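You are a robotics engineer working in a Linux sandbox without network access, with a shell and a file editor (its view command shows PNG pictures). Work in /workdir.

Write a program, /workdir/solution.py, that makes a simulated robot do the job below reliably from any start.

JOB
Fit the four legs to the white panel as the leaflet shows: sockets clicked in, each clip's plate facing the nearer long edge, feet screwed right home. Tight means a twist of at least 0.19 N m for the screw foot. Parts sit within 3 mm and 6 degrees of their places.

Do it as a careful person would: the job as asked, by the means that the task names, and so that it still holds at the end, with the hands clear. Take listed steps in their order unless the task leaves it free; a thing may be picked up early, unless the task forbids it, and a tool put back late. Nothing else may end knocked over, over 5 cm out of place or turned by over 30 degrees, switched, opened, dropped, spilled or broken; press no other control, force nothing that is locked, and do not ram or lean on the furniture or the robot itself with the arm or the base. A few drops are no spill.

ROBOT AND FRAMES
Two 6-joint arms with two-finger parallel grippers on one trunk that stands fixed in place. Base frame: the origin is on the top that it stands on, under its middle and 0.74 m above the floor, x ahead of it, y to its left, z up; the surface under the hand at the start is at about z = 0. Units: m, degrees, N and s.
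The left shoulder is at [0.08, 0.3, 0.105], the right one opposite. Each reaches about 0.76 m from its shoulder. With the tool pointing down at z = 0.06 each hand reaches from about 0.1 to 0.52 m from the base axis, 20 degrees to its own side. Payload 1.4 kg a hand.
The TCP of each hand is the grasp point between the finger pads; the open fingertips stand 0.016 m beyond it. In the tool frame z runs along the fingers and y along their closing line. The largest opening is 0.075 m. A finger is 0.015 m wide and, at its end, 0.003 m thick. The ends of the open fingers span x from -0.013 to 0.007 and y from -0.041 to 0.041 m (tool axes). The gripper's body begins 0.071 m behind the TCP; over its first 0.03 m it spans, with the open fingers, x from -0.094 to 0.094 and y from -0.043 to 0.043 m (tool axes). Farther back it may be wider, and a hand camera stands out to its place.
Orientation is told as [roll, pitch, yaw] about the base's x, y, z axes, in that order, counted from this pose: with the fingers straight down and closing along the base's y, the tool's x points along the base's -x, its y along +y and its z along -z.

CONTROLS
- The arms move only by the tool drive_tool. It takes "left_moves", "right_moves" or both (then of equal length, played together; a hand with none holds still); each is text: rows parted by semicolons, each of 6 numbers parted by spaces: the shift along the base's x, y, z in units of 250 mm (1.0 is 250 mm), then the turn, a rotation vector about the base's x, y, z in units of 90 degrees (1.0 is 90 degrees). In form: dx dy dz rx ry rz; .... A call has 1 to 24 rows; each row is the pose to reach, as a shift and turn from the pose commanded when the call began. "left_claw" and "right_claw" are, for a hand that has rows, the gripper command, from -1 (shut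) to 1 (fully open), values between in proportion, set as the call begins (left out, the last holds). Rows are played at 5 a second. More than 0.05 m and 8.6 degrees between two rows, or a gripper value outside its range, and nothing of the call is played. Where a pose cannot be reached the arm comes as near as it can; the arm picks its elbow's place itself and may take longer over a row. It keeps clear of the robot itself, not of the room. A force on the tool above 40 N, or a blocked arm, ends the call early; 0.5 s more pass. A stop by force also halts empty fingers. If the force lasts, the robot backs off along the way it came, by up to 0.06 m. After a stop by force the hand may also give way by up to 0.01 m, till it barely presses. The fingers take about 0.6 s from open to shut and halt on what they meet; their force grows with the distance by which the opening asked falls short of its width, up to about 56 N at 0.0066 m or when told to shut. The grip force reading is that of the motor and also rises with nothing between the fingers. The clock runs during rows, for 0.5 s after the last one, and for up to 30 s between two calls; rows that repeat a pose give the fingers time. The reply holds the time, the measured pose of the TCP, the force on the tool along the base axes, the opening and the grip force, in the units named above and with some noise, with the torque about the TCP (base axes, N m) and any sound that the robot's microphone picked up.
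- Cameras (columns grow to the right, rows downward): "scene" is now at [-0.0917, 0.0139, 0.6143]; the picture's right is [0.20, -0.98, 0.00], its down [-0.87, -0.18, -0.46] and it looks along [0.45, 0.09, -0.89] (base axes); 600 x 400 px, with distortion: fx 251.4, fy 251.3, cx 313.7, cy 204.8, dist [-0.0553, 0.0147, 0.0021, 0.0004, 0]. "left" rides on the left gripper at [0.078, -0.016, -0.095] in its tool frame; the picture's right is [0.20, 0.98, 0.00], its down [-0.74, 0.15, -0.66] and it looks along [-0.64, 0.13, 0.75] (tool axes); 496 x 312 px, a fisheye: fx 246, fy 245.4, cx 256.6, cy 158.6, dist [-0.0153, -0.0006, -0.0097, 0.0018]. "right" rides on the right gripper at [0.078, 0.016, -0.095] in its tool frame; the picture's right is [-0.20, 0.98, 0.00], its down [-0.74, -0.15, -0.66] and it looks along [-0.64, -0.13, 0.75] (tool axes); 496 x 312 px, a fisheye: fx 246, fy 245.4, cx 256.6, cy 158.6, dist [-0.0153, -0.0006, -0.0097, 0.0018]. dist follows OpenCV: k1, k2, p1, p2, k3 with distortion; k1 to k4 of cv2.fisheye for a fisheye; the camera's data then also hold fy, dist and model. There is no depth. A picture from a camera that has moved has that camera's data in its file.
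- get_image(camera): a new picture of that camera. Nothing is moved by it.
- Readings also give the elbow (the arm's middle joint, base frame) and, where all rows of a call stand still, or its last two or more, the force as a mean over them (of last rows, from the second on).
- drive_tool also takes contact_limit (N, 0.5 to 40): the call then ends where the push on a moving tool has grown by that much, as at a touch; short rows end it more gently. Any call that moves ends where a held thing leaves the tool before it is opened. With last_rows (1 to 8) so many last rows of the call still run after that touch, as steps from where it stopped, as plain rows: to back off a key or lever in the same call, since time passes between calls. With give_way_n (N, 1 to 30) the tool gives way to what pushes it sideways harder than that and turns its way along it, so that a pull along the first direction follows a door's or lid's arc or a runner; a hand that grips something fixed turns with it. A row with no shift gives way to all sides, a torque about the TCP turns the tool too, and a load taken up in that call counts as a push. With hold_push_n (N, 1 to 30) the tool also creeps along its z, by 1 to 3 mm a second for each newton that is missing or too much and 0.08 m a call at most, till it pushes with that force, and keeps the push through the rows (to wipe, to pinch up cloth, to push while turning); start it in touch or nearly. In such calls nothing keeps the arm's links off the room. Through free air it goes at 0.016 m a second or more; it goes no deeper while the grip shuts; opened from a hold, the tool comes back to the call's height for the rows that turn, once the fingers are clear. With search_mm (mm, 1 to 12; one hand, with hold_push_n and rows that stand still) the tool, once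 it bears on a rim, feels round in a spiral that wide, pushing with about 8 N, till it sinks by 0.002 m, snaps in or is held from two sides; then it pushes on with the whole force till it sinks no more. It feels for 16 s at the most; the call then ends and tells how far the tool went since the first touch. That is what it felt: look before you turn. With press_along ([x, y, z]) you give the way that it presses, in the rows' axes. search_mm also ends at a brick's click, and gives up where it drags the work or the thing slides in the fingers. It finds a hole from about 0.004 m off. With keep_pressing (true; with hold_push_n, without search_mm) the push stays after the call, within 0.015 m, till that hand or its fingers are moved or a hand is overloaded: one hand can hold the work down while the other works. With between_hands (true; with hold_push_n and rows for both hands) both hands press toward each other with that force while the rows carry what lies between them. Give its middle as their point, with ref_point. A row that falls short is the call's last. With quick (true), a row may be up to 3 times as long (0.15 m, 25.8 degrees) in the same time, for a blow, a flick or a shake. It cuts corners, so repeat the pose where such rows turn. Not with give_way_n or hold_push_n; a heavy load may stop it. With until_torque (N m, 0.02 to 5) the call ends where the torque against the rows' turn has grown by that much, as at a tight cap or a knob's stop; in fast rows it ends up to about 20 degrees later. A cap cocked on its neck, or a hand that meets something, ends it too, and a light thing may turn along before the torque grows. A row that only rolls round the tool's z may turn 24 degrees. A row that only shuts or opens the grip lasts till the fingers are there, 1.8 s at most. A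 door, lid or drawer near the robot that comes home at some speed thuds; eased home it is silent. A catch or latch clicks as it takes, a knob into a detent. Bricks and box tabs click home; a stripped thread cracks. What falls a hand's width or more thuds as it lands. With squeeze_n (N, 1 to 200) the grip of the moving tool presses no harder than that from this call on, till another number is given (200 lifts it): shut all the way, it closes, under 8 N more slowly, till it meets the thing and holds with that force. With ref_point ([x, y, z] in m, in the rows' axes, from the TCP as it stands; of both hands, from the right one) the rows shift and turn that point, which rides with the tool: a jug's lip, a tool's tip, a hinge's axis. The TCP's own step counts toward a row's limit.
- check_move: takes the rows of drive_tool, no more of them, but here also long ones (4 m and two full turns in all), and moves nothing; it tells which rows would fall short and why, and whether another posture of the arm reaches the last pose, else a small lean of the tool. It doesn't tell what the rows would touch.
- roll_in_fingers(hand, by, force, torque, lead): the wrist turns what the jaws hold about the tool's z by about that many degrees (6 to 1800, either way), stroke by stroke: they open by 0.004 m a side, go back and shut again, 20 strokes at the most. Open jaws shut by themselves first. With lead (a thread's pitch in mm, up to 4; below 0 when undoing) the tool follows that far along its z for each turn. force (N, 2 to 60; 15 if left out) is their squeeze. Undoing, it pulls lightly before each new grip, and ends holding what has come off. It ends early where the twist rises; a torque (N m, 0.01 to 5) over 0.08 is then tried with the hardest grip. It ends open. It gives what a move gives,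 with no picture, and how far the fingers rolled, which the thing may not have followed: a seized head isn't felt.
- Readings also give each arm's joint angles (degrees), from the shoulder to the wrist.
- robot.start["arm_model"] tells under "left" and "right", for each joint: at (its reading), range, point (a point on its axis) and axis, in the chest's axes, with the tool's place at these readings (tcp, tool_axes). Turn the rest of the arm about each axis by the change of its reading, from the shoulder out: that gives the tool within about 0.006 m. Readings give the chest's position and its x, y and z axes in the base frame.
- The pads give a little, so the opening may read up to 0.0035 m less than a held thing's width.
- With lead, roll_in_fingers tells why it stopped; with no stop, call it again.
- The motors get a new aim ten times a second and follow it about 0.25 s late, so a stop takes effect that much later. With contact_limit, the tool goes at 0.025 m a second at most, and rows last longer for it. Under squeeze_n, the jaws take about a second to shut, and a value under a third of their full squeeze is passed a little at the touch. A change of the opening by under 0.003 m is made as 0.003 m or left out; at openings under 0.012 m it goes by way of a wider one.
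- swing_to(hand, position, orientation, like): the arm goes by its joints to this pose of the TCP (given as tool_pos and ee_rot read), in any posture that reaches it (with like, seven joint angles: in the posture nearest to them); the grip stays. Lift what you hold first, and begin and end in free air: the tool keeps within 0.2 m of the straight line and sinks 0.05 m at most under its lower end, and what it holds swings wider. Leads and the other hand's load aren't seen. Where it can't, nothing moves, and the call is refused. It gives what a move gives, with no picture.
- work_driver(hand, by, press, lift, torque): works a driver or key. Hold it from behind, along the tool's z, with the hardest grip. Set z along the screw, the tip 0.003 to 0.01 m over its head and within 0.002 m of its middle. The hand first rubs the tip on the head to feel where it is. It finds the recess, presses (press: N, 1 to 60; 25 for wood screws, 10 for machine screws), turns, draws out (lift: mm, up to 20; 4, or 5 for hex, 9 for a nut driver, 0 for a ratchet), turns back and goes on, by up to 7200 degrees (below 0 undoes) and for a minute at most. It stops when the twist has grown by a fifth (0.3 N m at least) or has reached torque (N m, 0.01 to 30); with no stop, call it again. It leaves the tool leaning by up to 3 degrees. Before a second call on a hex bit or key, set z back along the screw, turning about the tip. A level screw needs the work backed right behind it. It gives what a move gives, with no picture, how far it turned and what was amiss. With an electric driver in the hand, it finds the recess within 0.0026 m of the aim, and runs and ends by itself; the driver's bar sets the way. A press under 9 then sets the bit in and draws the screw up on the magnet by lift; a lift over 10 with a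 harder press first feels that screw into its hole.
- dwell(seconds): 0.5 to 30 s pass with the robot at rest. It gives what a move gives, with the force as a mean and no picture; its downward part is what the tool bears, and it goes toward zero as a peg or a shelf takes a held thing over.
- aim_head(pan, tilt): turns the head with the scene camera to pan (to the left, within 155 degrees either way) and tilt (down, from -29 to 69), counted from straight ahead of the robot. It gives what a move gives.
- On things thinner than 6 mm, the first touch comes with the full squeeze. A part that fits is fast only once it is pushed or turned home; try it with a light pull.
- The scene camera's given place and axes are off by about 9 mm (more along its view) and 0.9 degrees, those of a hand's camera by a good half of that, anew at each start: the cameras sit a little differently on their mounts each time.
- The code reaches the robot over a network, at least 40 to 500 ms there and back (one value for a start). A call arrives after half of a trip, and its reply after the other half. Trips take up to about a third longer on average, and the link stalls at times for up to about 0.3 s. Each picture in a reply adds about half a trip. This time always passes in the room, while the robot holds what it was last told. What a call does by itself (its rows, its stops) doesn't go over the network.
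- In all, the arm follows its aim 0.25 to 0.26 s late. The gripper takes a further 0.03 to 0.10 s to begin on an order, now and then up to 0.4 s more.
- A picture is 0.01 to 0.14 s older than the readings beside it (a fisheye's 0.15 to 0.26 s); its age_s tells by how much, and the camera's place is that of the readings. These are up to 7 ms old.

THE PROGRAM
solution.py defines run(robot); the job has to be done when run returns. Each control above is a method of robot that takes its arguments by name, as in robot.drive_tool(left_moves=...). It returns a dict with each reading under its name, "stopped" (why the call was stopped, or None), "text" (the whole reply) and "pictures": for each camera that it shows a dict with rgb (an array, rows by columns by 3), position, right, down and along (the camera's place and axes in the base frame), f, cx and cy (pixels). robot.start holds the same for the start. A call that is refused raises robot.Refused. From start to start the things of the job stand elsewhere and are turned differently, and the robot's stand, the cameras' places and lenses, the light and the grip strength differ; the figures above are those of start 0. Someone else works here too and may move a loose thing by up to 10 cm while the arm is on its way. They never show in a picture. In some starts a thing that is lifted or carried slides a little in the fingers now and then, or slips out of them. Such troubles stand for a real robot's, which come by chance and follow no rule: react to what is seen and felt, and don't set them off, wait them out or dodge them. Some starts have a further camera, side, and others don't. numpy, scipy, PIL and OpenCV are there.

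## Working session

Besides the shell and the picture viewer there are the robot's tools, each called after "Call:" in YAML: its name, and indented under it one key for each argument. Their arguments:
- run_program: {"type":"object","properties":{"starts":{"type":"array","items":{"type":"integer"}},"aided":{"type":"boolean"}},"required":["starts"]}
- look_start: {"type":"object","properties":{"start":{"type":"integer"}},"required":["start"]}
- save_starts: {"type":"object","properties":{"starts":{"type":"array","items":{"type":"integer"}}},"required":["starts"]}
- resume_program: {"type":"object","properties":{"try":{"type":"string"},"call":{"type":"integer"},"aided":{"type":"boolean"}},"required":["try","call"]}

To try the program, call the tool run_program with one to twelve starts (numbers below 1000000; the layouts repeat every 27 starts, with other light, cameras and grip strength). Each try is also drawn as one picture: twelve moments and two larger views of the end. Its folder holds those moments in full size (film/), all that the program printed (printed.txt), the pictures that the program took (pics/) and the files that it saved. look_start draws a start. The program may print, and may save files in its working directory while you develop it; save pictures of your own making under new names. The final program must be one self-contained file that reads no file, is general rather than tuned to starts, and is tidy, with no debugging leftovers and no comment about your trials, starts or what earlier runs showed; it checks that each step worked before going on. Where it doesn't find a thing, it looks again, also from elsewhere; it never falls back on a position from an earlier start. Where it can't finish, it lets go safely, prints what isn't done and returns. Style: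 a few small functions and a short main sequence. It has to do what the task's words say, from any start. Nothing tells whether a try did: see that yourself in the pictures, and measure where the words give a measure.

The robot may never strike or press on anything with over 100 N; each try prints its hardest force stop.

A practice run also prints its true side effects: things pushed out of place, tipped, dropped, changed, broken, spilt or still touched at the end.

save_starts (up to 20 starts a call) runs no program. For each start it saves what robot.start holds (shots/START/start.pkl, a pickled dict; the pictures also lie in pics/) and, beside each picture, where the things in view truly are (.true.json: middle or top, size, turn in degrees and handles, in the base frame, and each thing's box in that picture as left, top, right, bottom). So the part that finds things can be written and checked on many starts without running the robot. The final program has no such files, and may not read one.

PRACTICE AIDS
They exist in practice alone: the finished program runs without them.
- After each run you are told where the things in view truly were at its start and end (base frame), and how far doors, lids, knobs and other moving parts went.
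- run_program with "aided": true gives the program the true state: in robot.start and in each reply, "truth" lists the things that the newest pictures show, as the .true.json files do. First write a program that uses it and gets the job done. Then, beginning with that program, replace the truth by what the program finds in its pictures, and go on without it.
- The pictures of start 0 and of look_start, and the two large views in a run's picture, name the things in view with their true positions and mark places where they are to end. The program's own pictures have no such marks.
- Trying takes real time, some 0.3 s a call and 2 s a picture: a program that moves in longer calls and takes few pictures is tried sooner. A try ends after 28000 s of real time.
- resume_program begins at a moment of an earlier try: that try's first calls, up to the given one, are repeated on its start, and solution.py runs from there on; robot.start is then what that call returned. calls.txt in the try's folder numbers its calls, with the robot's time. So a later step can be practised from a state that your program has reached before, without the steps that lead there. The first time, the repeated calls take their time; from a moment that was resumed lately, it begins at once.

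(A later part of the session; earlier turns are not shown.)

```bash
cd /workdir; ls; wc -l src/*.py; cat mk.sh; cat src/a_geom.py src/b_view.py
```

```text
an1.py
bot0.py
cal1.py
cal2.py
cal3.py
cal4.py
cal5.py
cal6.py
cal7.py
cal8.py
cal9.py
cal_0.pkl
cal_26.pkl
cal_8.pkl
ed.py
exp1.py
exp2.py
exp3.py
geo1.py
kin0.py
lib0.py
mk.sh
mock.py
off.py
old
pics
runs
sh.py
shots
solution.py
src
start0
t1.py
t10.py
t11.py
t12.py
t13.py
t2.py
t3.py
t4.py
t5.py
t6.py
t7.py
t8.py
t9.py
tip1.py
tools.py
v
x1.py
x10.py
x11.py
x12.py
x2.py
x3.py
x4.py
x5.py
x6.py
x7.py
x7a.py
x8.py
x9.py
x9a.py
  114 src/a_geom.py
   75 src/b_view.py
  140 src/c_arm.py
   84 src/d_room.py
  154 src/e_cal.py
  135 src/f_parts.py
   86 src/g_grasp.py
   83 src/h_survey.py
   74 src/i_bench.py
   47 src/z_debug.py
  992 total
#!/bin/bash
cd /workdir; cat src/[a-y]_*.py src/z_debug.py "$@" > solution.py; python -c "import solution"
"""Fits four legs (socket, tube, plinth clip and screw foot) to the white panel."""
import cv2
import numpy as np
from scipy import ndimage
from scipy.spatial.transform import Rotation


class Failed(Exception):
    """A step that could not be done."""


# ---------------------------------------------------------------- poses (4 x 4, metres and degrees)

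def shift(x=0., y=0., z=0.):
    """The pose that shifts; arrays give a stack of poses."""
    pose = np.tile(np.eye(4), np.broadcast(x, y, z).shape + (1, 1))
    pose[..., 0, 3], pose[..., 1, 3], pose[..., 2, 3] = x, y, z
    return pose


def turn(x=0., y=0., z=0.):
    """The pose that turns by a rotation vector; arrays give a stack of poses."""
    vector = np.stack(np.broadcast_arrays(x, y, z), -1)
    pose = np.tile(np.eye(4), vector.shape[:-1] + (1, 1))
    matrices = Rotation.from_rotvec(vector.reshape(-1, 3), degrees=True).as_matrix()
    pose[..., :3, :3] = matrices.reshape(vector.shape[:-1] + (3, 3))
    return pose


def place(pose):
    return pose[..., :3, 3]


def apply(pose, points):
    return np.asarray(points) @ pose[..., :3, :3].swapaxes(-1, -2) + pose[..., None, :3, 3]


def turn_between(a, b):
    """The rotation vector, in the base's axes, that leads from pose a to pose b."""
    return Rotation.from_matrix(b[..., :3, :3] @ a[..., :3, :3].swapaxes(-1, -2)).as_rotvec(degrees=True)


def yaw_of(pose):
    return np.degrees(np.arctan2(pose[..., 1, 0], pose[..., 0, 0]))


def norm(vectors):
    return np.linalg.norm(vectors, axis=-1)


def circle(radius, z=0., count=24, start=0, end=360):
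    angles = np.radians(np.linspace(start, end, count, endpoint=False))
    return np.stack(np.broadcast_arrays(radius * np.cos(angles), radius * np.sin(angles), z), -1)


def lattice(*axes):
    return np.stack(np.meshgrid(*axes, indexing='ij'), -1).reshape(-1, len(axes))


def solve(residuals, x, rounds=4):
    """Gauss-Newton that discounts outliers. Unknowns and residuals are in units of their expected size."""
    for _ in range(rounds):
        r = residuals(x)
        slopes = np.array([(residuals(x + step) - r) / 1e-3 for step in 1e-3 * np.eye(len(x))])
        weighted = slopes / (1 + (r / 2) ** 2)
        x = x - np.linalg.solve(weighted @ slopes.T + np.eye(len(x)), weighted @ r + x)
    return x


inv = np.linalg.inv

# ---------------------------------------------------------------- the arms' geometry

FINGERS_DOWN = turn(y=180)
SHOULDERS = {'left': np.array([0.06, 0.3, 0.105]), 'right': np.array([0.06, -0.3, 0.105])}
JOINT_RANGE = np.array([[-146, -88, 2, -88, -88, -118], [146, 118, 175, 88, 88, 118]])
LINKS = [shift(x=0.02), shift(z=0.264), shift(-0.06, 0, 0.245), shift(z=0.074), shift(), shift(0.044, 0, 0.1663)]


def link_poses(side, joints):
    """The poses at the ends of the six links; the last is the tool's."""
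    pose, poses = shift(*SHOULDERS[side]), []
    for angle, axis, link in zip(np.moveaxis(joints, -1, 0), 'zyyyxz', LINKS):
        pose = pose @ turn(**{axis: angle}) @ link
        poses.append(pose)
    return poses


def tool_at(side, joints):
    return link_poses(side, joints)[-1]


def joints_for(side, tool):
    """The joint angles for a pose of the tool, or nan where the arm is too short."""
    x, y, z = np.moveaxis(place(tool @ inv(LINKS[-1])) - SHOULDERS[side], -1, 0)
    swing = np.degrees(np.arctan2(y, x))
    wrist = (turn(z=-swing) @ tool)[..., :3, :3]
    pitch = np.arctan2(wrist[..., 0, 2], wrist[..., 2, 2]) % (2 * np.pi)
    x, z = np.hypot(x, y) - 0.02 - 0.074 * np.sin(pitch), z - 0.074 * np.cos(pitch)
    upper, lower = 0.264, np.hypot(0.06, 0.245)
    cosine = (x * x + z * z - upper ** 2 - lower ** 2) / (2 * upper * lower)
    bend = np.arccos(np.where(abs(cosine) <= 1, cosine, np.nan))
    shoulder = np.arctan2(x, z) - np.arctan2(lower * np.sin(bend), upper + lower * np.cos(bend))
    elbow = bend + np.arctan2(0.06, 0.245)
    return np.degrees(np.stack([np.radians(swing), shoulder, elbow, pitch - shoulder - elbow,
                                -np.arcsin(wrist[..., 1, 2].clip(-1, 1)),
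                                np.arctan2(wrist[..., 1, 0], wrist[..., 1, 1])], -1))


def joint_room(joints):
    """Degrees left to the nearest end of a joint's range."""
    return np.nan_to_num(np.minimum(joints - JOINT_RANGE[0], JOINT_RANGE[1] - joints).min(-1), nan=-99)


# ---------------------------------------------------------------- pictures

RED, BLUE = 0, 2


def sample(image, pixels):
    return ndimage.map_coordinates(image, [pixels[..., 1], pixels[..., 0]], order=1, mode='nearest')


def given_pose(picture):
    pose = shift(*picture['position'])
    pose[:3, :3] = np.transpose([picture['right'], picture['down'], picture['along']])
    return pose


class View:
    """A picture with its lens, its pose and a map of the pixels that show the room."""

    def __init__(self, picture, pose):
        self.lens, self.pose, self.over_wood = picture, pose, True
        self.rgb = cv2.GaussianBlur(picture['rgb'].astype(np.float32), (0, 0), 0.7)
        rows, columns = np.indices(self.rgb.shape[:2])
        self.free = np.zeros(rows.shape, np.uint8)
        self.free[3:-3, 3:-3] = 1
        if picture['model'] == 'fisheye':
            self.free[np.hypot(columns - picture['cx'], rows - picture['cy']) > 1.03 * picture['f']] = 0

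    def project(self, points, pose=None):
        x, y, z = np.moveaxis(apply(inv(self.pose if pose is None else pose), points), -1, 0)
        k, radius = self.lens['dist'], np.hypot(x, y) + 1e-9
        if self.lens['model'] == 'fisheye':
            angle = np.minimum(np.arctan2(radius, z), 1.4)
            scale = angle * np.polyval([k[3], k[2], k[1], k[0], 1], angle ** 2) / radius
            x, y = x * scale, y * scale
        else:
            z = np.maximum(z, radius / 5)
            x, y, r2 = x / z, y / z, (radius / z) ** 2
            scale = np.polyval([k[4], k[1], k[0], 1], r2) + 2 * (k[2] * y + k[3] * x)
            x, y = x * scale + k[3] * r2, y * scale + k[2] * r2
        return np.stack([self.lens['cx'] + self.lens['f'] * x, self.lens['cy'] + self.lens['fy'] * y], -1)

    def shows(self, pixels):
        return sample(self.free, pixels) > 0

    def hide(self, points, margin=3):
        """Rules out the pixels of a convex body."""
        hull = cv2.convexHull(np.int32(self.project(points).round()))
        cv2.fillConvexPoly(self.free, hull, 0)
        cv2.polylines(self.free, [hull], True, 0, 2 * margin)

    def rise(self, dark, light, channel):
        """The rise in brightness from some pixels to others, and their mean brightness."""
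        if channel is None:
            (red, _), (blue, level) = self.rise(dark, light, RED), self.rise(dark, light, BLUE)
            return np.hypot(red, blue), level
        dark, light = sample(self.rgb[..., channel], dark), sample(self.rgb[..., channel], light)
        return light - dark, (light + dark) / 2

    def edges(self, points, outwards, along, reach, channel):
        """Seeks a rise in a channel (None: any change) across an outline: gives pixels, normals and rises."""
        pixels = self.project(points)
        tangents = self.project(points + 1e-4 * along) - pixels
        normals = tangents[:, ::-1] * [1, -1] / (norm(tangents)[:, None] + 1e-12)
        normals *= np.sign(((self.project(points + 1e-4 * outwards) - pixels) * normals).sum(1))[:, None]
        steps = np.arange(-reach - 1, reach + 1.1, 0.5)
        across = pixels[:, None] + steps[:, None] * normals[:, None]
        rises = self.rise(across[:, :-2], across[:, 2:], channel)[0]
        best = rises[:, 1:-1].argmax(1) + 1
        before, peak, after = (rises[np.arange(len(best)), best + k] for k in (-1, 0, 1))
        offsets = steps[best + 1] + 0.25 * np.clip((before - after) / (before - 2 * peak + after - 1e-6), -2, 2)
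        found = pixels + offsets[:, None] * normals
        sure = self.shows(pixels) & self.shows(found) & (peak >= np.maximum(before, after))
        return found, normals, peak * sure
```

```bash
cd /workdir; cat src/c_arm.py src/d_room.py
```

```text
# ---------------------------------------------------------------- the arms

OPEN = 0.075
FINGER = [(0.016, -0.001, 0.003), (0, -0.015, 0.005), (-0.02, -0.035, 0.011), (-0.04, -0.06, 0.018),
          (-0.055, -0.095, 0.026), (-0.085, -0.095, 0.028)]  # cross sections: z, back edge, thickness
STIFFNESS = np.array([80, 80, 80, 10, 10, 10])  # N m per radian
FRICTION = np.array([0.2, 0.35, 0.5, 0.3, 0.3, 0.3])  # how far each joint trails its aim
BACKLASH = np.array([0.14, 0.01, 0.01, 0.02, 0.05, 0.05])  # play that the readings do not show


def box(xs, ys, zs):
    return lattice(xs, ys, zs)


def hand_blocks(width):
    """The fingers and their slide as convex blocks in the tool's frame."""
    blocks = [box([-0.095, 0.007], [-0.045, 0.045], [-0.085, -0.07])]
    for side in (-1, 1):
        cuts = [box([back, 0.007], side * (width / 2 + np.array([0, thick])), [z]) for z, back, thick in FINGER]
        blocks += [np.vstack(pair) for pair in zip(cuts, cuts[1:])]
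    return blocks


def gravity_load(joints):
    """The torque that the arm's own weight puts on each joint."""
    shoulder, elbow, wrist = np.moveaxis(np.sin(np.radians(np.cumsum(joints[..., 1:4], -1) - [0, 14, 0])), -1, 0)
    loads = np.cumsum([1.6 * wrist, 5.1 * elbow, 8.4 * shoulder], 0)[::-1]
    return np.stack([0 * wrist, *loads, 0 * wrist, 0 * wrist], -1)


class Arm:
    """One arm. Its poses are true ones: the readings corrected by the calibration."""

    def __init__(self, robot, side):
        self.robot, self.side, self.sign = robot, side, np.sign(SHOULDERS[side][1])
        self.offsets, self.sag, self.play = np.zeros((3, 6))
        self.base = self.mount = np.eye(4)
        self.joints = self.aim = self.held = None
        self.read(robot.start, anew=True)

    def read(self, reply, anew=False):
        """Takes in a reply; anew tells that the robot has changed the aim by itself."""
        reading = shift(*reply[self.side + '_tool_pos'])
        reading[:3, :3] = Rotation.from_euler('xyz', reply[self.side + '_ee_rot'], degrees=True).as_matrix()
        joints = joints_for(self.side, reading @ FINGERS_DOWN)
        if self.joints is not None:
            self.play = np.clip(self.play + joints - self.joints, -BACKLASH, BACKLASH)
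        self.joints, self.reply = joints, reply
        self.aim = joints if anew or reply['stopped'] else self.aim
        self.width = reply[self.side + '_grip_width']
        self.force, self.torque = (np.array(reply[self.side + name]) for name in ('_wrist_force', '_torque'))
        return reply

    def links(self, joints):
        return [self.base @ link for link in link_poses(self.side, joints + self.offsets + self.sag * gravity_load(joints))]

    def true_tool(self, joints):
        return self.links(joints)[-1]

    @property
    def tool(self):
        return self.true_tool(self.joints - self.play)

    def readings_for(self, tool):
        joints = joints_for(self.side, inv(self.base) @ tool) - self.offsets
        return joints - self.sag * gravity_load(joints - self.sag * gravity_load(joints))

    def drive(self, aims, width=None, **options):
        """One call through the given joint aims."""
        start, poses = tool_at(self.side, self.aim), tool_at(self.side, np.array(aims))
        rows = np.hstack([(place(poses) - place(start)) / 0.25, turn_between(start, poses) / 90])
        options[self.side + '_moves'] = '; '.join(' '.join('%.6f' % value for value in row) for row in rows)
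        if width is not None:
            options[self.side + '_claw'] = float(np.clip(2 * width / OPEN - 1, -1, 1))
        self.aim = aims[-1]
        return self.read(self.robot.drive_tool(**options))

    def follow(self, path, step=0.04, **options):
        """Goes through a list of joint angles; tells whether it got to the end."""
        corners = np.vstack([self.aim, path])
        fine = np.vstack([np.linspace(a, b, 40) for a, b in zip(corners, corners[1:])])
        poses = tool_at(self.side, fine)
        steps = np.maximum(norm(np.diff(place(poses), axis=0)) / step, norm(turn_between(poses[:-1], poses[1:])) / 7)
        way = np.r_[0, np.cumsum(steps)]
        marks = np.linspace(0, way[-1], int(way[-1]) + 2)[1:]
        aims = np.transpose([np.interp(marks, way, column) for column in fine.T])
        for first in range(0, len(aims), 24):
            if self.drive(aims[first:first + 24], **options)['stopped']:
                return False
        return True

    def line_to(self, tool):
        """The joint angles along the straight way to a pose."""
        now, parts = self.tool, np.linspace(0, 1, 7)[1:, None]
        poses = turn(*(parts * turn_between(now, tool)).T) @ now
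        poses[:, :3, 3] = place(now) + parts * (place(tool) - place(now))
        return self.readings_for(poses)

    def step_to(self, tool):
        """A short move that allows for the joints' friction."""
        error = self.readings_for(tool) - (self.joints - self.play)
        way = np.sign(error) * (abs(error) > 0.06)
        return self.drive([self.aim + way * (abs(error) + np.maximum(0, 0.6 * FRICTION - way * (self.aim - self.joints)))])

    def settle(self, tool, within=0.0007, tries=6):
        for _ in range(tries):
            if norm(place(self.tool) - place(tool)) < within and norm(turn_between(self.tool, tool)) < 1:
                break
            self.step_to(tool)

    def lead(self, joints, point, force, moment=0):
        """How far the aims must lead the joints for a force at a point, and a moment."""
        links = self.links(joints)
        pivots = [SHOULDERS[self.side]] + [place(link) for link in links]
        return np.degrees(np.stack([(link[..., :3, axis] * (np.cross(point - pivot, force) + moment)).sum(-1)
                                    for link, pivot, axis in zip(links, pivots, (2, 1, 1, 1, 0, 2))], -1) / STIFFNESS)

    def grip(self, width, squeeze=200):
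        self.drive([self.aim], width, squeeze_n=squeeze)

    def look(self):
        """A view from the hand's camera, with the fingers ruled out."""
        self.drive([self.aim])
        picture = self.robot.get_image(camera=self.side)['pictures'][self.side]
        view = View(picture, None)
        view.joints = self.joints - self.play
        view.on_tool = inv(tool_at(self.side, self.joints)) @ given_pose(picture)
        view.width = self.width
        return self.locate(view)

    def camera_pose(self, view):
        return self.true_tool(view.joints) @ view.on_tool @ self.mount

    def locate(self, view, margin=3):
        view.pose, view.tool = self.camera_pose(view), self.true_tool(view.joints)
        for block in hand_blocks(view.width):
            view.hide(apply(view.tool, block), margin)
        return view


# ---------------------------------------------------------------- keeping clear of things

def block(x, y, top, half_x=0., half_y=0., radius=0., yaw=0.):
    """An obstacle: an upright box with rounded corners that stands on the table."""
    return [x, y, top, half_x, half_y, radius, np.radians(yaw)]


def gaps(points, blocks):
    """The distance from each point to the nearest obstacle; below 0 inside."""
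    x, y, z = np.moveaxis(np.asarray(points, np.float32), -1, 0)
    nearest = z
    for x0, y0, top, half_x, half_y, radius, yaw in np.array(blocks, np.float32):
        a = abs((x - x0) * np.cos(yaw) + (y - y0) * np.sin(yaw)) - half_x
        b = abs((y - y0) * np.cos(yaw) - (x - x0) * np.sin(yaw)) - half_y
        aside, above = np.sqrt(a.clip(0) ** 2 + b.clip(0) ** 2) - radius, z - top
        nearest = np.minimum(nearest, np.sqrt(aside.clip(0) ** 2 + above.clip(0) ** 2)
                             + np.maximum(aside, above).clip(None, 0))
    return nearest


def balls(start, end, radius, count):
    return np.c_[np.linspace(start, end, count), np.full(count, radius)]


def finger_balls(width):
    """The fingers as balls (x, y, z, radius) in the tool's frame."""
    rows = []
    for side in (-1, 1):
        for z, back, thick in FINGER[:5]:
            y, count = side * (width + thick) / 2, 2 + int((0.007 - back) / 0.02)
            rows.append(balls([0.007 - thick / 2, y, z], [back + thick / 2, y, z], thick / 2, count))
    return np.vstack(rows)


def body_balls(side):
    """The rest of the hand, with its camera."""
    camera = [0.08, -0.016 * np.sign(SHOULDERS[side][1]), -0.1]
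    return np.vstack([balls([x, -0.032, -0.084], [x, 0.032, -0.084], 0.014, 4) for x in (-0.005, -0.03, -0.058, -0.083)]
                     + [balls([-0.044, 0, -0.11], [-0.044, 0, -0.2], 0.036, 4),
                        balls([0.01, 0, -0.107], camera, 0.01, 4), balls(camera, camera, 0.022, 1)])


ARM_BALLS = {1: balls([0, 0, -0.1], [0, 0, 0], 0.05, 2), 2: balls([0, 0, -0.2], [0, 0, 0], 0.04, 5),
             3: balls([0, 0, 0], [-0.06, 0, 0], 0.038, 3)}  # by link
STANDS = [block(0, 0, 0.7, radius=0.045)] + [block(x, y, top, *size) for x, y, _ in SHOULDERS.values()
                                             for top, size in ((0.14, (0.015, 0.01, 0.035)), (0.02, (0.036, 0.1)))]
RACKS = block(0.3, 0.1, 0.027, 1, 1)  # they look like the table, so they are taken to be everywhere


def ball_gaps(poses, shape, blocks):
    return (gaps(apply(poses, shape[:, :3]), blocks) - shape[:, 3]).min(-1)


def clearance(arm, joints, blocks, width=OPEN, load=None):
    """How far the arm, and the balls of its load, stay from the obstacles."""
    links = arm.links(joints)
    fingers = np.vstack([finger_balls(width)] + ([] if load is None else [load]))
    return np.min([ball_gaps(links[-1], fingers, blocks + STANDS),
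                   ball_gaps(links[-1], body_balls(arm.side), blocks + STANDS + [RACKS])]
                  + [ball_gaps(links[k], link, blocks + STANDS[:1]) for k, link in ARM_BALLS.items()], 0)


def plan_way(arm, goal, blocks, load=None):
    """Joint angles that lead to the goal through free air, by up to three random points between."""
    start, random = arm.joints, np.random.default_rng(0)
    parts = np.linspace(0, 1, 17)[:, None]
    ends = clearance(arm, np.array([start, goal]), blocks, arm.width, load)
    for vias, count in (0, 1), (1, 150), (2, 300), (2, 600), (3, 600):
        between = np.linspace(start, goal, vias + 2)[1:-1] if vias != 2 else np.array([start, goal])
        lifts = random.normal([0, -8, 15, -25, 0, 0], [10, 12, 15, 15, 12, 12], (count, vias, 6))
        between = np.clip(between + lifts * random.uniform(0.3, 1.5, (count, vias, 1)), *(JOINT_RANGE + [[4], [-4]]))
        ways = np.concatenate([np.tile(start, (count, 1, 1)), between, np.tile(goal, (count, 1, 1))], 1)
        ways = ways[np.argsort((abs(np.diff(ways, axis=1)) @ [2, 2, 2, 1, 1, 0.5]).sum(1))]
        for group in np.array_split(ways, count // 25 + 1):
            steps = (group[:, :-1, None] * (1 - parts) + group[:, 1:, None] * parts).reshape(len(group), -1, 6)
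            tips = place(tool_at(arm.side, steps))
            wanted = np.min([np.full(tips.shape[:2], 0.025), ends[0] - 0.002 + 0.2 * norm(tips - tips[:, :1]),
                             ends[1] - 0.002 + 0.2 * norm(tips - tips[:, -1:])], 0)
            free = (clearance(arm, steps, blocks, arm.width, load) >= wanted).all(1)
            if free.any():
                return group[free.argmax(), 1:]
    raise Failed('no free way for the %s arm' % arm.side)
```

```bash
cd /workdir; cat src/e_cal.py src/f_parts.py
```

```text
# ---------------------------------------------------------------- the panel, and calibration on it

PANEL_TOP, PANEL_HALF = 0.018, (0.12, 0.15)
HOLES = np.array([[0.07, -0.1, 0], [0.07, 0.1, 0], [-0.07, -0.1, 0], [-0.07, 0.1, 0]])
HOLE_RADIUS = 0.0073
CELL = 0.004
MAP = lattice(np.arange(-0.12, 0.72, CELL), np.arange(-0.68, 0.96, CELL)).reshape(210, -1, 2)


def map_points(z):
    return np.dstack([MAP, np.full(MAP.shape[:2], z)]).reshape(-1, 3)


def from_above(view, z):
    """The view's colours on a level map at height z, and the cells that it shows."""
    pixels = view.project(map_points(z)).reshape(MAP.shape).astype(np.float32)
    return cv2.remap(view.rgb, pixels, None, cv2.INTER_LINEAR), view.shows(pixels)


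def head_view(robot, pan, tilt):
    robot.aim_head(pan=pan, tilt=tilt)
    picture = robot.get_image(camera='scene')['pictures']['scene']
    return View(picture, given_pose(picture))


def find_panel(view):
    """The rough pose of the white oblong with wood around it, or None."""
    rgb, seen = from_above(view, PANEL_TOP)
    blue = rgb[..., BLUE] / (rgb[..., RED] + 1)
    wood = np.median(blue[seen & (MAP[..., 0] > 0) & (MAP[..., 0] < 0.45) & (abs(MAP[..., 1]) < 0.5)])
    white = np.float32(seen & (blue > 1.35 * wood) & (rgb[..., RED] > 0.6 * np.median(rgb[seen][:, RED])))
    cells = np.c_[lattice(*[np.arange(-50, 51) * CELL] * 2), np.zeros(101 ** 2)]
    fits = []
    for yaw in range(-20, 21, 2):
        beyond = (abs(apply(turn(z=-yaw), cells)[:, :2]) - PANEL_HALF).max(1).reshape(101, 101)
        inside, around = (beyond < 0) & (beyond > -0.03), (beyond > 0) & (beyond < 0.025)
        score = cv2.filter2D(white, -1, inside / inside.sum() - around / around.sum(), borderType=cv2.BORDER_CONSTANT)
        fits.append((score.max(), yaw, *MAP.reshape(-1, 2)[score.argmax()]))
    score, yaw, x, y = max(fits)
    return shift(x, y, PANEL_TOP) @ turn(z=yaw) if score > 0.5 else None


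def panel_outline(panel, eye):
    """Points on the holes' rims and the panel's edges, with the ways to the white side and along them."""
    rim = circle(1, count=16)
    points, inwards = [hole + HOLE_RADIUS * rim for hole in HOLES], [rim] * 4
    for axis, sign in (0, 1), (0, -1), (1, 1), (1, -1):
        out, along = sign * np.eye(3)[axis], np.eye(3)[1 - axis]
        steps = np.linspace(0.03, PANEL_HALF[1 - axis] - 0.01, 10)
        if axis == 1 or (place(inv(panel) @ eye) - PANEL_HALF[axis] * out) @ out < 0:  # the long sides are white too
            points.append(PANEL_HALF[axis] * out + np.r_[steps, -steps][:, None] * along)
            inwards.append(np.tile(-out, (20, 1)))
    return np.vstack(points), np.vstack(inwards), np.cross(np.vstack(inwards), [0, 0, 1])


def panel_edges(view, panel, reach):
    """Measures the panel's outline: points in its frame, the pixels where they show and the normals there."""
    points, inwards, along = panel_outline(panel, view.pose)
    rotation = panel[:3, :3].T
    found, normals, rise = view.edges(apply(panel, points), inwards @ rotation, along @ rotation, reach, BLUE)
    return points[rise > 8], found[rise > 8], normals[rise > 8]


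def panel_holes(view, panel, reach):
    """As panel_edges, for the holes' middles alone, which can be told from much farther off."""
    blue = view.rgb[..., BLUE]
    around = cv2.morphologyEx(blue, cv2.MORPH_CLOSE, cv2.getStructuringElement(cv2.MORPH_ELLIPSE, (29, 29)))
    _, labels, stats, middles = cv2.connectedComponentsWithStats(np.uint8(blue < 0.72 * around))
    spots = [np.full(2, -999.)]
    for k, (_, _, width, height, area) in enumerate(stats):
        if 12 < area < 600 and area > 0.55 * width * height:
            ring = sample(blue, middles[k] + circle(max(width, height) / 2 + 4)[:, :2])
            if ring.std() < 0.08 * ring.mean() and ring.mean() > np.percentile(blue, 60):
                spots.append(middles[k])
    spots, expected = np.array(spots), view.project(apply(panel, HOLES))
    slides = (spots[:, None] - expected).reshape(-1, 2)
    misses = norm(expected[:, None] + slides[:, None, None] - spots)
    best = np.argmin(misses.min(2).clip(0, 15).sum(1) + 10 * (norm(slides) / reach) ** 2)
    met = misses[best].min(1) < 15
    met &= met.sum() >= 3
    found = spots[misses[best].argmin(1)[met]]
    return np.repeat(HOLES[met], 2, 0), np.repeat(found, 2, 0), np.tile(np.eye(2), (met.sum(), 1))


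def fingertips(arm, views):
    """The tips of the open fingers in the tool's frame, and their pixels: what stays dark in all views."""
    tips = np.array([[0.005, side * (OPEN / 2 + 0.0014), 0.015] for side in (-1, 1)])
    still, pixels = np.percentile([view.rgb[..., RED] for view in views], 70, axis=0).astype(np.float32), []
    for corner in np.int32(views[0].project(tips, views[0].on_tool)) - [45, 30]:
        patch = cv2.resize(still[corner[1]:corner[1] + 80, corner[0]:corner[0] + 90], None, fx=4, fy=4)
        labels = ndimage.label(patch < (np.percentile(patch[-20:], 10) + np.percentile(patch[:160], 60)) / 2)[0]
        rows, columns = np.nonzero(labels == np.bincount(labels[-1])[1:].argmax() + 1)
        pixels.append(corner + np.array([columns[rows < rows.min() + 8].mean(), rows.min() - 0.5]) / 4 - 0.375)
    return tips, np.array(pixels)


def calibration_postures(arm, panel, blocks, lens, count=9):
    """Postures, as unlike as may be, from which the hand's camera sees all four holes."""
    bearing = np.degrees(np.arctan2(*(place(panel) - SHOULDERS[arm.side])[1::-1]))
    joints = np.random.default_rng(1).uniform([bearing - 60, -35, 30, 30, -40, -105], [bearing + 60, 50, 130, 84, 40, 105],
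                                              (40000, 6))
    joints = joints[gravity_load(joints)[:, 1] > 1]  # with less load, the shoulder falls through its play
    cameras = tool_at(arm.side, joints) @ lens.on_tool
    pixels = lens.project(apply(panel, HOLES), cameras)
    roomy = ndimage.distance_transform_edt(lens.free) > 12
    good = sample(np.uint8(roomy), pixels).all(1) & (place(cameras)[:, 2] < 0.3)
    good &= norm(place(cameras) - place(panel)) < 0.42
    joints = joints[good]
    joints = joints[clearance(arm, joints, blocks) > 0.03]
    if len(joints) < count:
        raise Failed('the %s hand has no view of the panel' % arm.side)
    chosen = [np.argmin(norm(joints - arm.joints))]
    while len(chosen) < count:
        chosen.append(norm((joints[:, None] - joints[chosen]) / joints.std(0)).min(1).argmax())
    return sorted(joints[chosen], key=lambda q: q[5])


def calibrate(views, rough):
    """Fits each arm's joint offsets, sag and camera mount to its views of the panel; gives the panel's pose."""
    tips = {arm: fingertips(arm, views[arm]) for arm in views}

    def adopt(x):
        for arm, own in zip(views, x[3:].reshape(-1, 20)):
            arm.offsets = own[:6] * [1.5, 0.7, 1, 2, 2, 3.5]
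            arm.sag = np.r_[0, [0.03, 0.09, 0.15] + own[6:9] * [0.03, 0.06, 0.12], 0, 0]
            arm.mount = shift(*own[9:12] * 0.004) @ turn(*own[12:15] * 0.5)
            stand = shift(*SHOULDERS[arm.side])
            arm.base = stand @ shift(*own[15:18] * 0.003) @ turn(*own[18:] * 0.5 - [0, 0.5]) @ inv(stand)
        return shift(*x[:2] * 0.01) @ rough @ turn(z=x[2] * 2)

    def residuals(x):
        panel = adopt(x)
        misses = [((view.project(apply(panel, points), arm.camera_pose(view)) - found) * normals).sum(1) / noise
                  for arm, view, (points, found, normals) in marks]
        for arm, (points, found) in tips.items():
            view = views[arm][0]
            misses += [(view.project(points, view.on_tool @ arm.mount) - found).ravel() / 2] * 40
        return np.concatenate(misses)

    x = np.zeros(3 + 20 * len(views))
    for measure, reach, noise in (panel_holes, 40, 8), (panel_holes, 15, 2), (panel_edges, 4, 1), (panel_edges, 2, 1):
        panel = adopt(x)
        marks = [(arm, view, measure(view, panel, reach)) for arm in views for view in views[arm]]
        x = solve(residuals, x)
        panel = adopt(x)
        for arm, view, _ in marks:
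            view.pose = arm.camera_pose(view)
    misses = abs(residuals(x))
    DEBUG('cal', np.median(misses) * noise, len(misses), place(adopt(x)), x[2] * 2, x[3:].reshape(-1, 20).round(1), misses[-164:-156] * 2)
    if np.median(misses) > 1 or len(misses) < 50 * len(marks):
        raise Failed('the hands\' views of the panel do not agree')
    return adopt(x)


# ---------------------------------------------------------------- the parts and their outlines

# A part's frame has its origin in the middle of its lower end and z along its axis; a clip's plate faces +x.
PROFILES = {'socket': [[(0.007, 0), (0.007, 0.012)], [(0.0268, 0.0125), (0.0268, 0.016)], [(0.0196, 0.016), (0.0196, 0.04)]],
            'tube': [[(0.0158, 0), (0.0158, 0.095)]],
            'foot': [[(0.0105, 0), (0.0105, 0.024)], [(0.0256, 0.024), (0.0256, 0.0355), (0.023, 0.038)]]}  # convex pieces: (radius, z)
HEIGHT = {'panel': 0, 'socket': 0.04, 'tube': 0.095, 'clip': 0.018, 'foot': 0.038}
RESTING = {'socket': 0.028, 'tube': 0.048, 'clip': 0.036, 'foot': 0.02}  # the height of a loose part's middle
CLIP = [0.0165, 0.0205, 0.006, 0.0263, 0.030, 0.0218]
RING = [0.0153]
MOUTH = {'socket': 0.017, 'tube': 0.0122}


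def sides(corners, spacing=0.004):
    """Points along a line of corners, and its direction at each."""
    pairs = [(a + part * (b - a), (b - a) / norm(b - a)) for a, b in zip(corners, corners[1:])
             for count in [max(1, round(norm(b - a) / spacing))] for part in (np.arange(count) + 0.5) / count]
    return np.array(pairs).swapaxes(0, 1)


def silhouette(kind, eye):
    """The outline of a round part as seen from a point in its frame."""
    sight = ([0, 0, HEIGHT[kind] / 2] - eye) / norm([0, 0, HEIGHT[kind] / 2] - eye)
    across = np.linalg.svd([sight])[2][1:].T

    def flat(points):
        return np.float32((points - eye) @ across / ((points - eye) @ sight)[:, None])

    pieces = [np.vstack([circle(radius, z, 40) for radius, z in piece]) for piece in PROFILES[kind]]
    hulls = [piece[cv2.convexHull(flat(piece), returnPoints=False).ravel()] for piece in pieces]
    outline = []
    for hull in hulls:
        points, along = sides(np.vstack([hull, hull[:1]]))
        outwards = np.cross(along, points - eye)
        outwards *= np.sign(((points - hull.mean(0)) * outwards).sum(1))[:, None] / norm(outwards)[:, None]
        others = [flat(other) for other in hulls if other is not hull]
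        bare = [all(cv2.pointPolygonTest(other, spot, False) < 0 for other in others) for spot in flat(points).tolist()]
        outline.append(np.array([points, outwards, along])[:, bare])
    return np.concatenate(outline, 1)


def outline(kind, eye):
    """Points where a part shows an edge, the ways to its brighter side, and the ways along it."""
    top = HEIGHT[kind]
    if kind == 'panel':
        return panel_outline(np.eye(4), shift(*eye))
    if kind == 'clip':
        inner, outer, neck, back, front, half = CLIP
        corners = np.vstack([circle(inner, top, 14, 0, 158), circle(outer, top, 14, 147, 12),
                             [[x, y, top] for x, y in [(outer, neck), (back, neck), (back, half), (front, half), (front, 0)]]])
        points, along = sides(corners)
        half = np.array([points, np.cross(along, [0, 0, 1]), along])
        return np.concatenate([half, half * [1, -1, 1]], 1)
    edges = silhouette(kind, eye)
    if kind == 'foot':
        return edges
    rim = circle(1, 0, 24)
    mouth = np.array([MOUTH[kind] * rim + [0, 0, top], rim, np.cross(rim, [0, 0, 1])])
    if kind == 'tube':  # its top is a bright ring
        ring = np.array([RING[0] * rim + [0, 0, top], -rim, np.cross(rim, [0, 0, 1])])
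        edges = np.concatenate([edges[:, edges[0, :, 2] < top - 0.002], ring[:, rim @ eye > 0.03]], 1)
    return np.concatenate([edges, mouth], 1)


def outline_in(view, kind, pose):
    points, outwards, along = outline(kind, place(inv(pose) @ view.pose))
    return points, outwards @ pose[:3, :3].T, along @ pose[:3, :3].T


def channel_of(view, kind):
    """A clip is bluer than wood; against other things any change of colour has to do."""
    return {'panel': BLUE, 'clip': BLUE if view.over_wood else None}.get(kind, RED)


def contrast(views, kind, pose, slides, blur=2.5):
    """How well the views show the part's outline at the pose, for each of some slides of it."""
    total, count = 0, 0
    for view in views:
        points, outwards, _ = outline_in(view, kind, pose)
        points = apply(pose, points)
        pixels = view.project(points)
        normals = view.project(points + 1e-4 * outwards) - pixels
        normals *= blur / (norm(normals)[:, None] + 1e-12)
        pixels = view.project(points + slides[:, None])
        rise, level = view.rise(pixels - normals, pixels + normals, channel_of(view, kind))
        seen = view.shows(pixels + normals) & view.shows(pixels - normals)
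        total = total + (np.clip(rise / (level + 10) / (0.35 if kind == 'clip' else 0.6), -1, 1) * seen).sum(1)
        count = count + 0.7 * seen.sum(1) + 0.3 * len(points)
    return total / count


def refine(views, kind, pose, freedom, reaches=(6, 3, 2)):
    """Fits the part's outline to the edges in the views; freedom holds the expected shifts and turns."""
    middle = shift(z=HEIGHT[kind] / 2)
    free = np.nonzero(freedom)[0]

    def moved(x):
        change = np.zeros(6)
        change[free] = x[:len(free)] * np.array(freedom)[free]
        return shift(*change[:3]) @ pose @ middle @ turn(*change[3:]) @ inv(middle)

    def residuals(x):
        now, slips = moved(x), np.r_[x[len(free):], 0, 0].reshape(-1, 2) * 0.7
        return np.concatenate([((view.project(apply(now, points)) + slip - found) * normals).sum(1)
                               for slip, (view, points, found, normals) in zip(slips, marks)]) / (0.35 * reach)

    x = np.zeros(len(free) + 2 * len(views) - 2)  # all views but the last may be a little off
    for reach in reaches:
        marks, now, count = [], moved(x), 0
        for view in views:
            points, outwards, along = outline_in(view, kind, now)
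            found, normals, rise = view.edges(apply(now, points), outwards, along, reach + (view is not views[-1]),
                                              channel_of(view, kind))
            marks.append((view, points[rise > 4], found[rise > 4], normals[rise > 4]))
            count += 0.7 * view.shows(found).sum() + 0.3 * len(points)
        x = solve(residuals, x, 3)
    return moved(x), (1 / (1 + residuals(x) ** 2)).sum() / count


def find_part(views, kind, near, reach=0.02):
    """The pose of a part that lies near a point, and how much of its outline the views bear out."""
    steps = np.arange(-reach, reach + 1e-6, 0.0025 if kind == 'clip' else 0.004)
    slides = lattice(steps, steps, [0] if kind == 'clip' else [-0.008, 0, 0.008])
    turns = {'socket': [np.eye(4)] + [turn(*33 * way) for way in circle(1, count=8)],
             'clip': turn(z=np.arange(0, 360, 12))}.get(kind, [np.eye(4)])
    guesses = []
    for turned in turns:
        pose = shift(*near) @ turned @ shift(z=-HEIGHT[kind] / 2)
        scores = contrast(views, kind, pose, slides)
        guesses.append((scores.max(), shift(*slides[scores.argmax()]) @ pose))
    guesses.sort(key=lambda guess: -guess[0])
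    freedom = [0.005] * 3 + {'socket': [8, 8, 0], 'tube': [1, 1, 0], 'clip': [3, 3, 8], 'foot': [3, 3, 0]}[kind]
    return max((refine(views, kind, pose, freedom, (5, 4, 3, 2)) for _, pose in guesses[:3]), key=lambda fit: fit[1])
```

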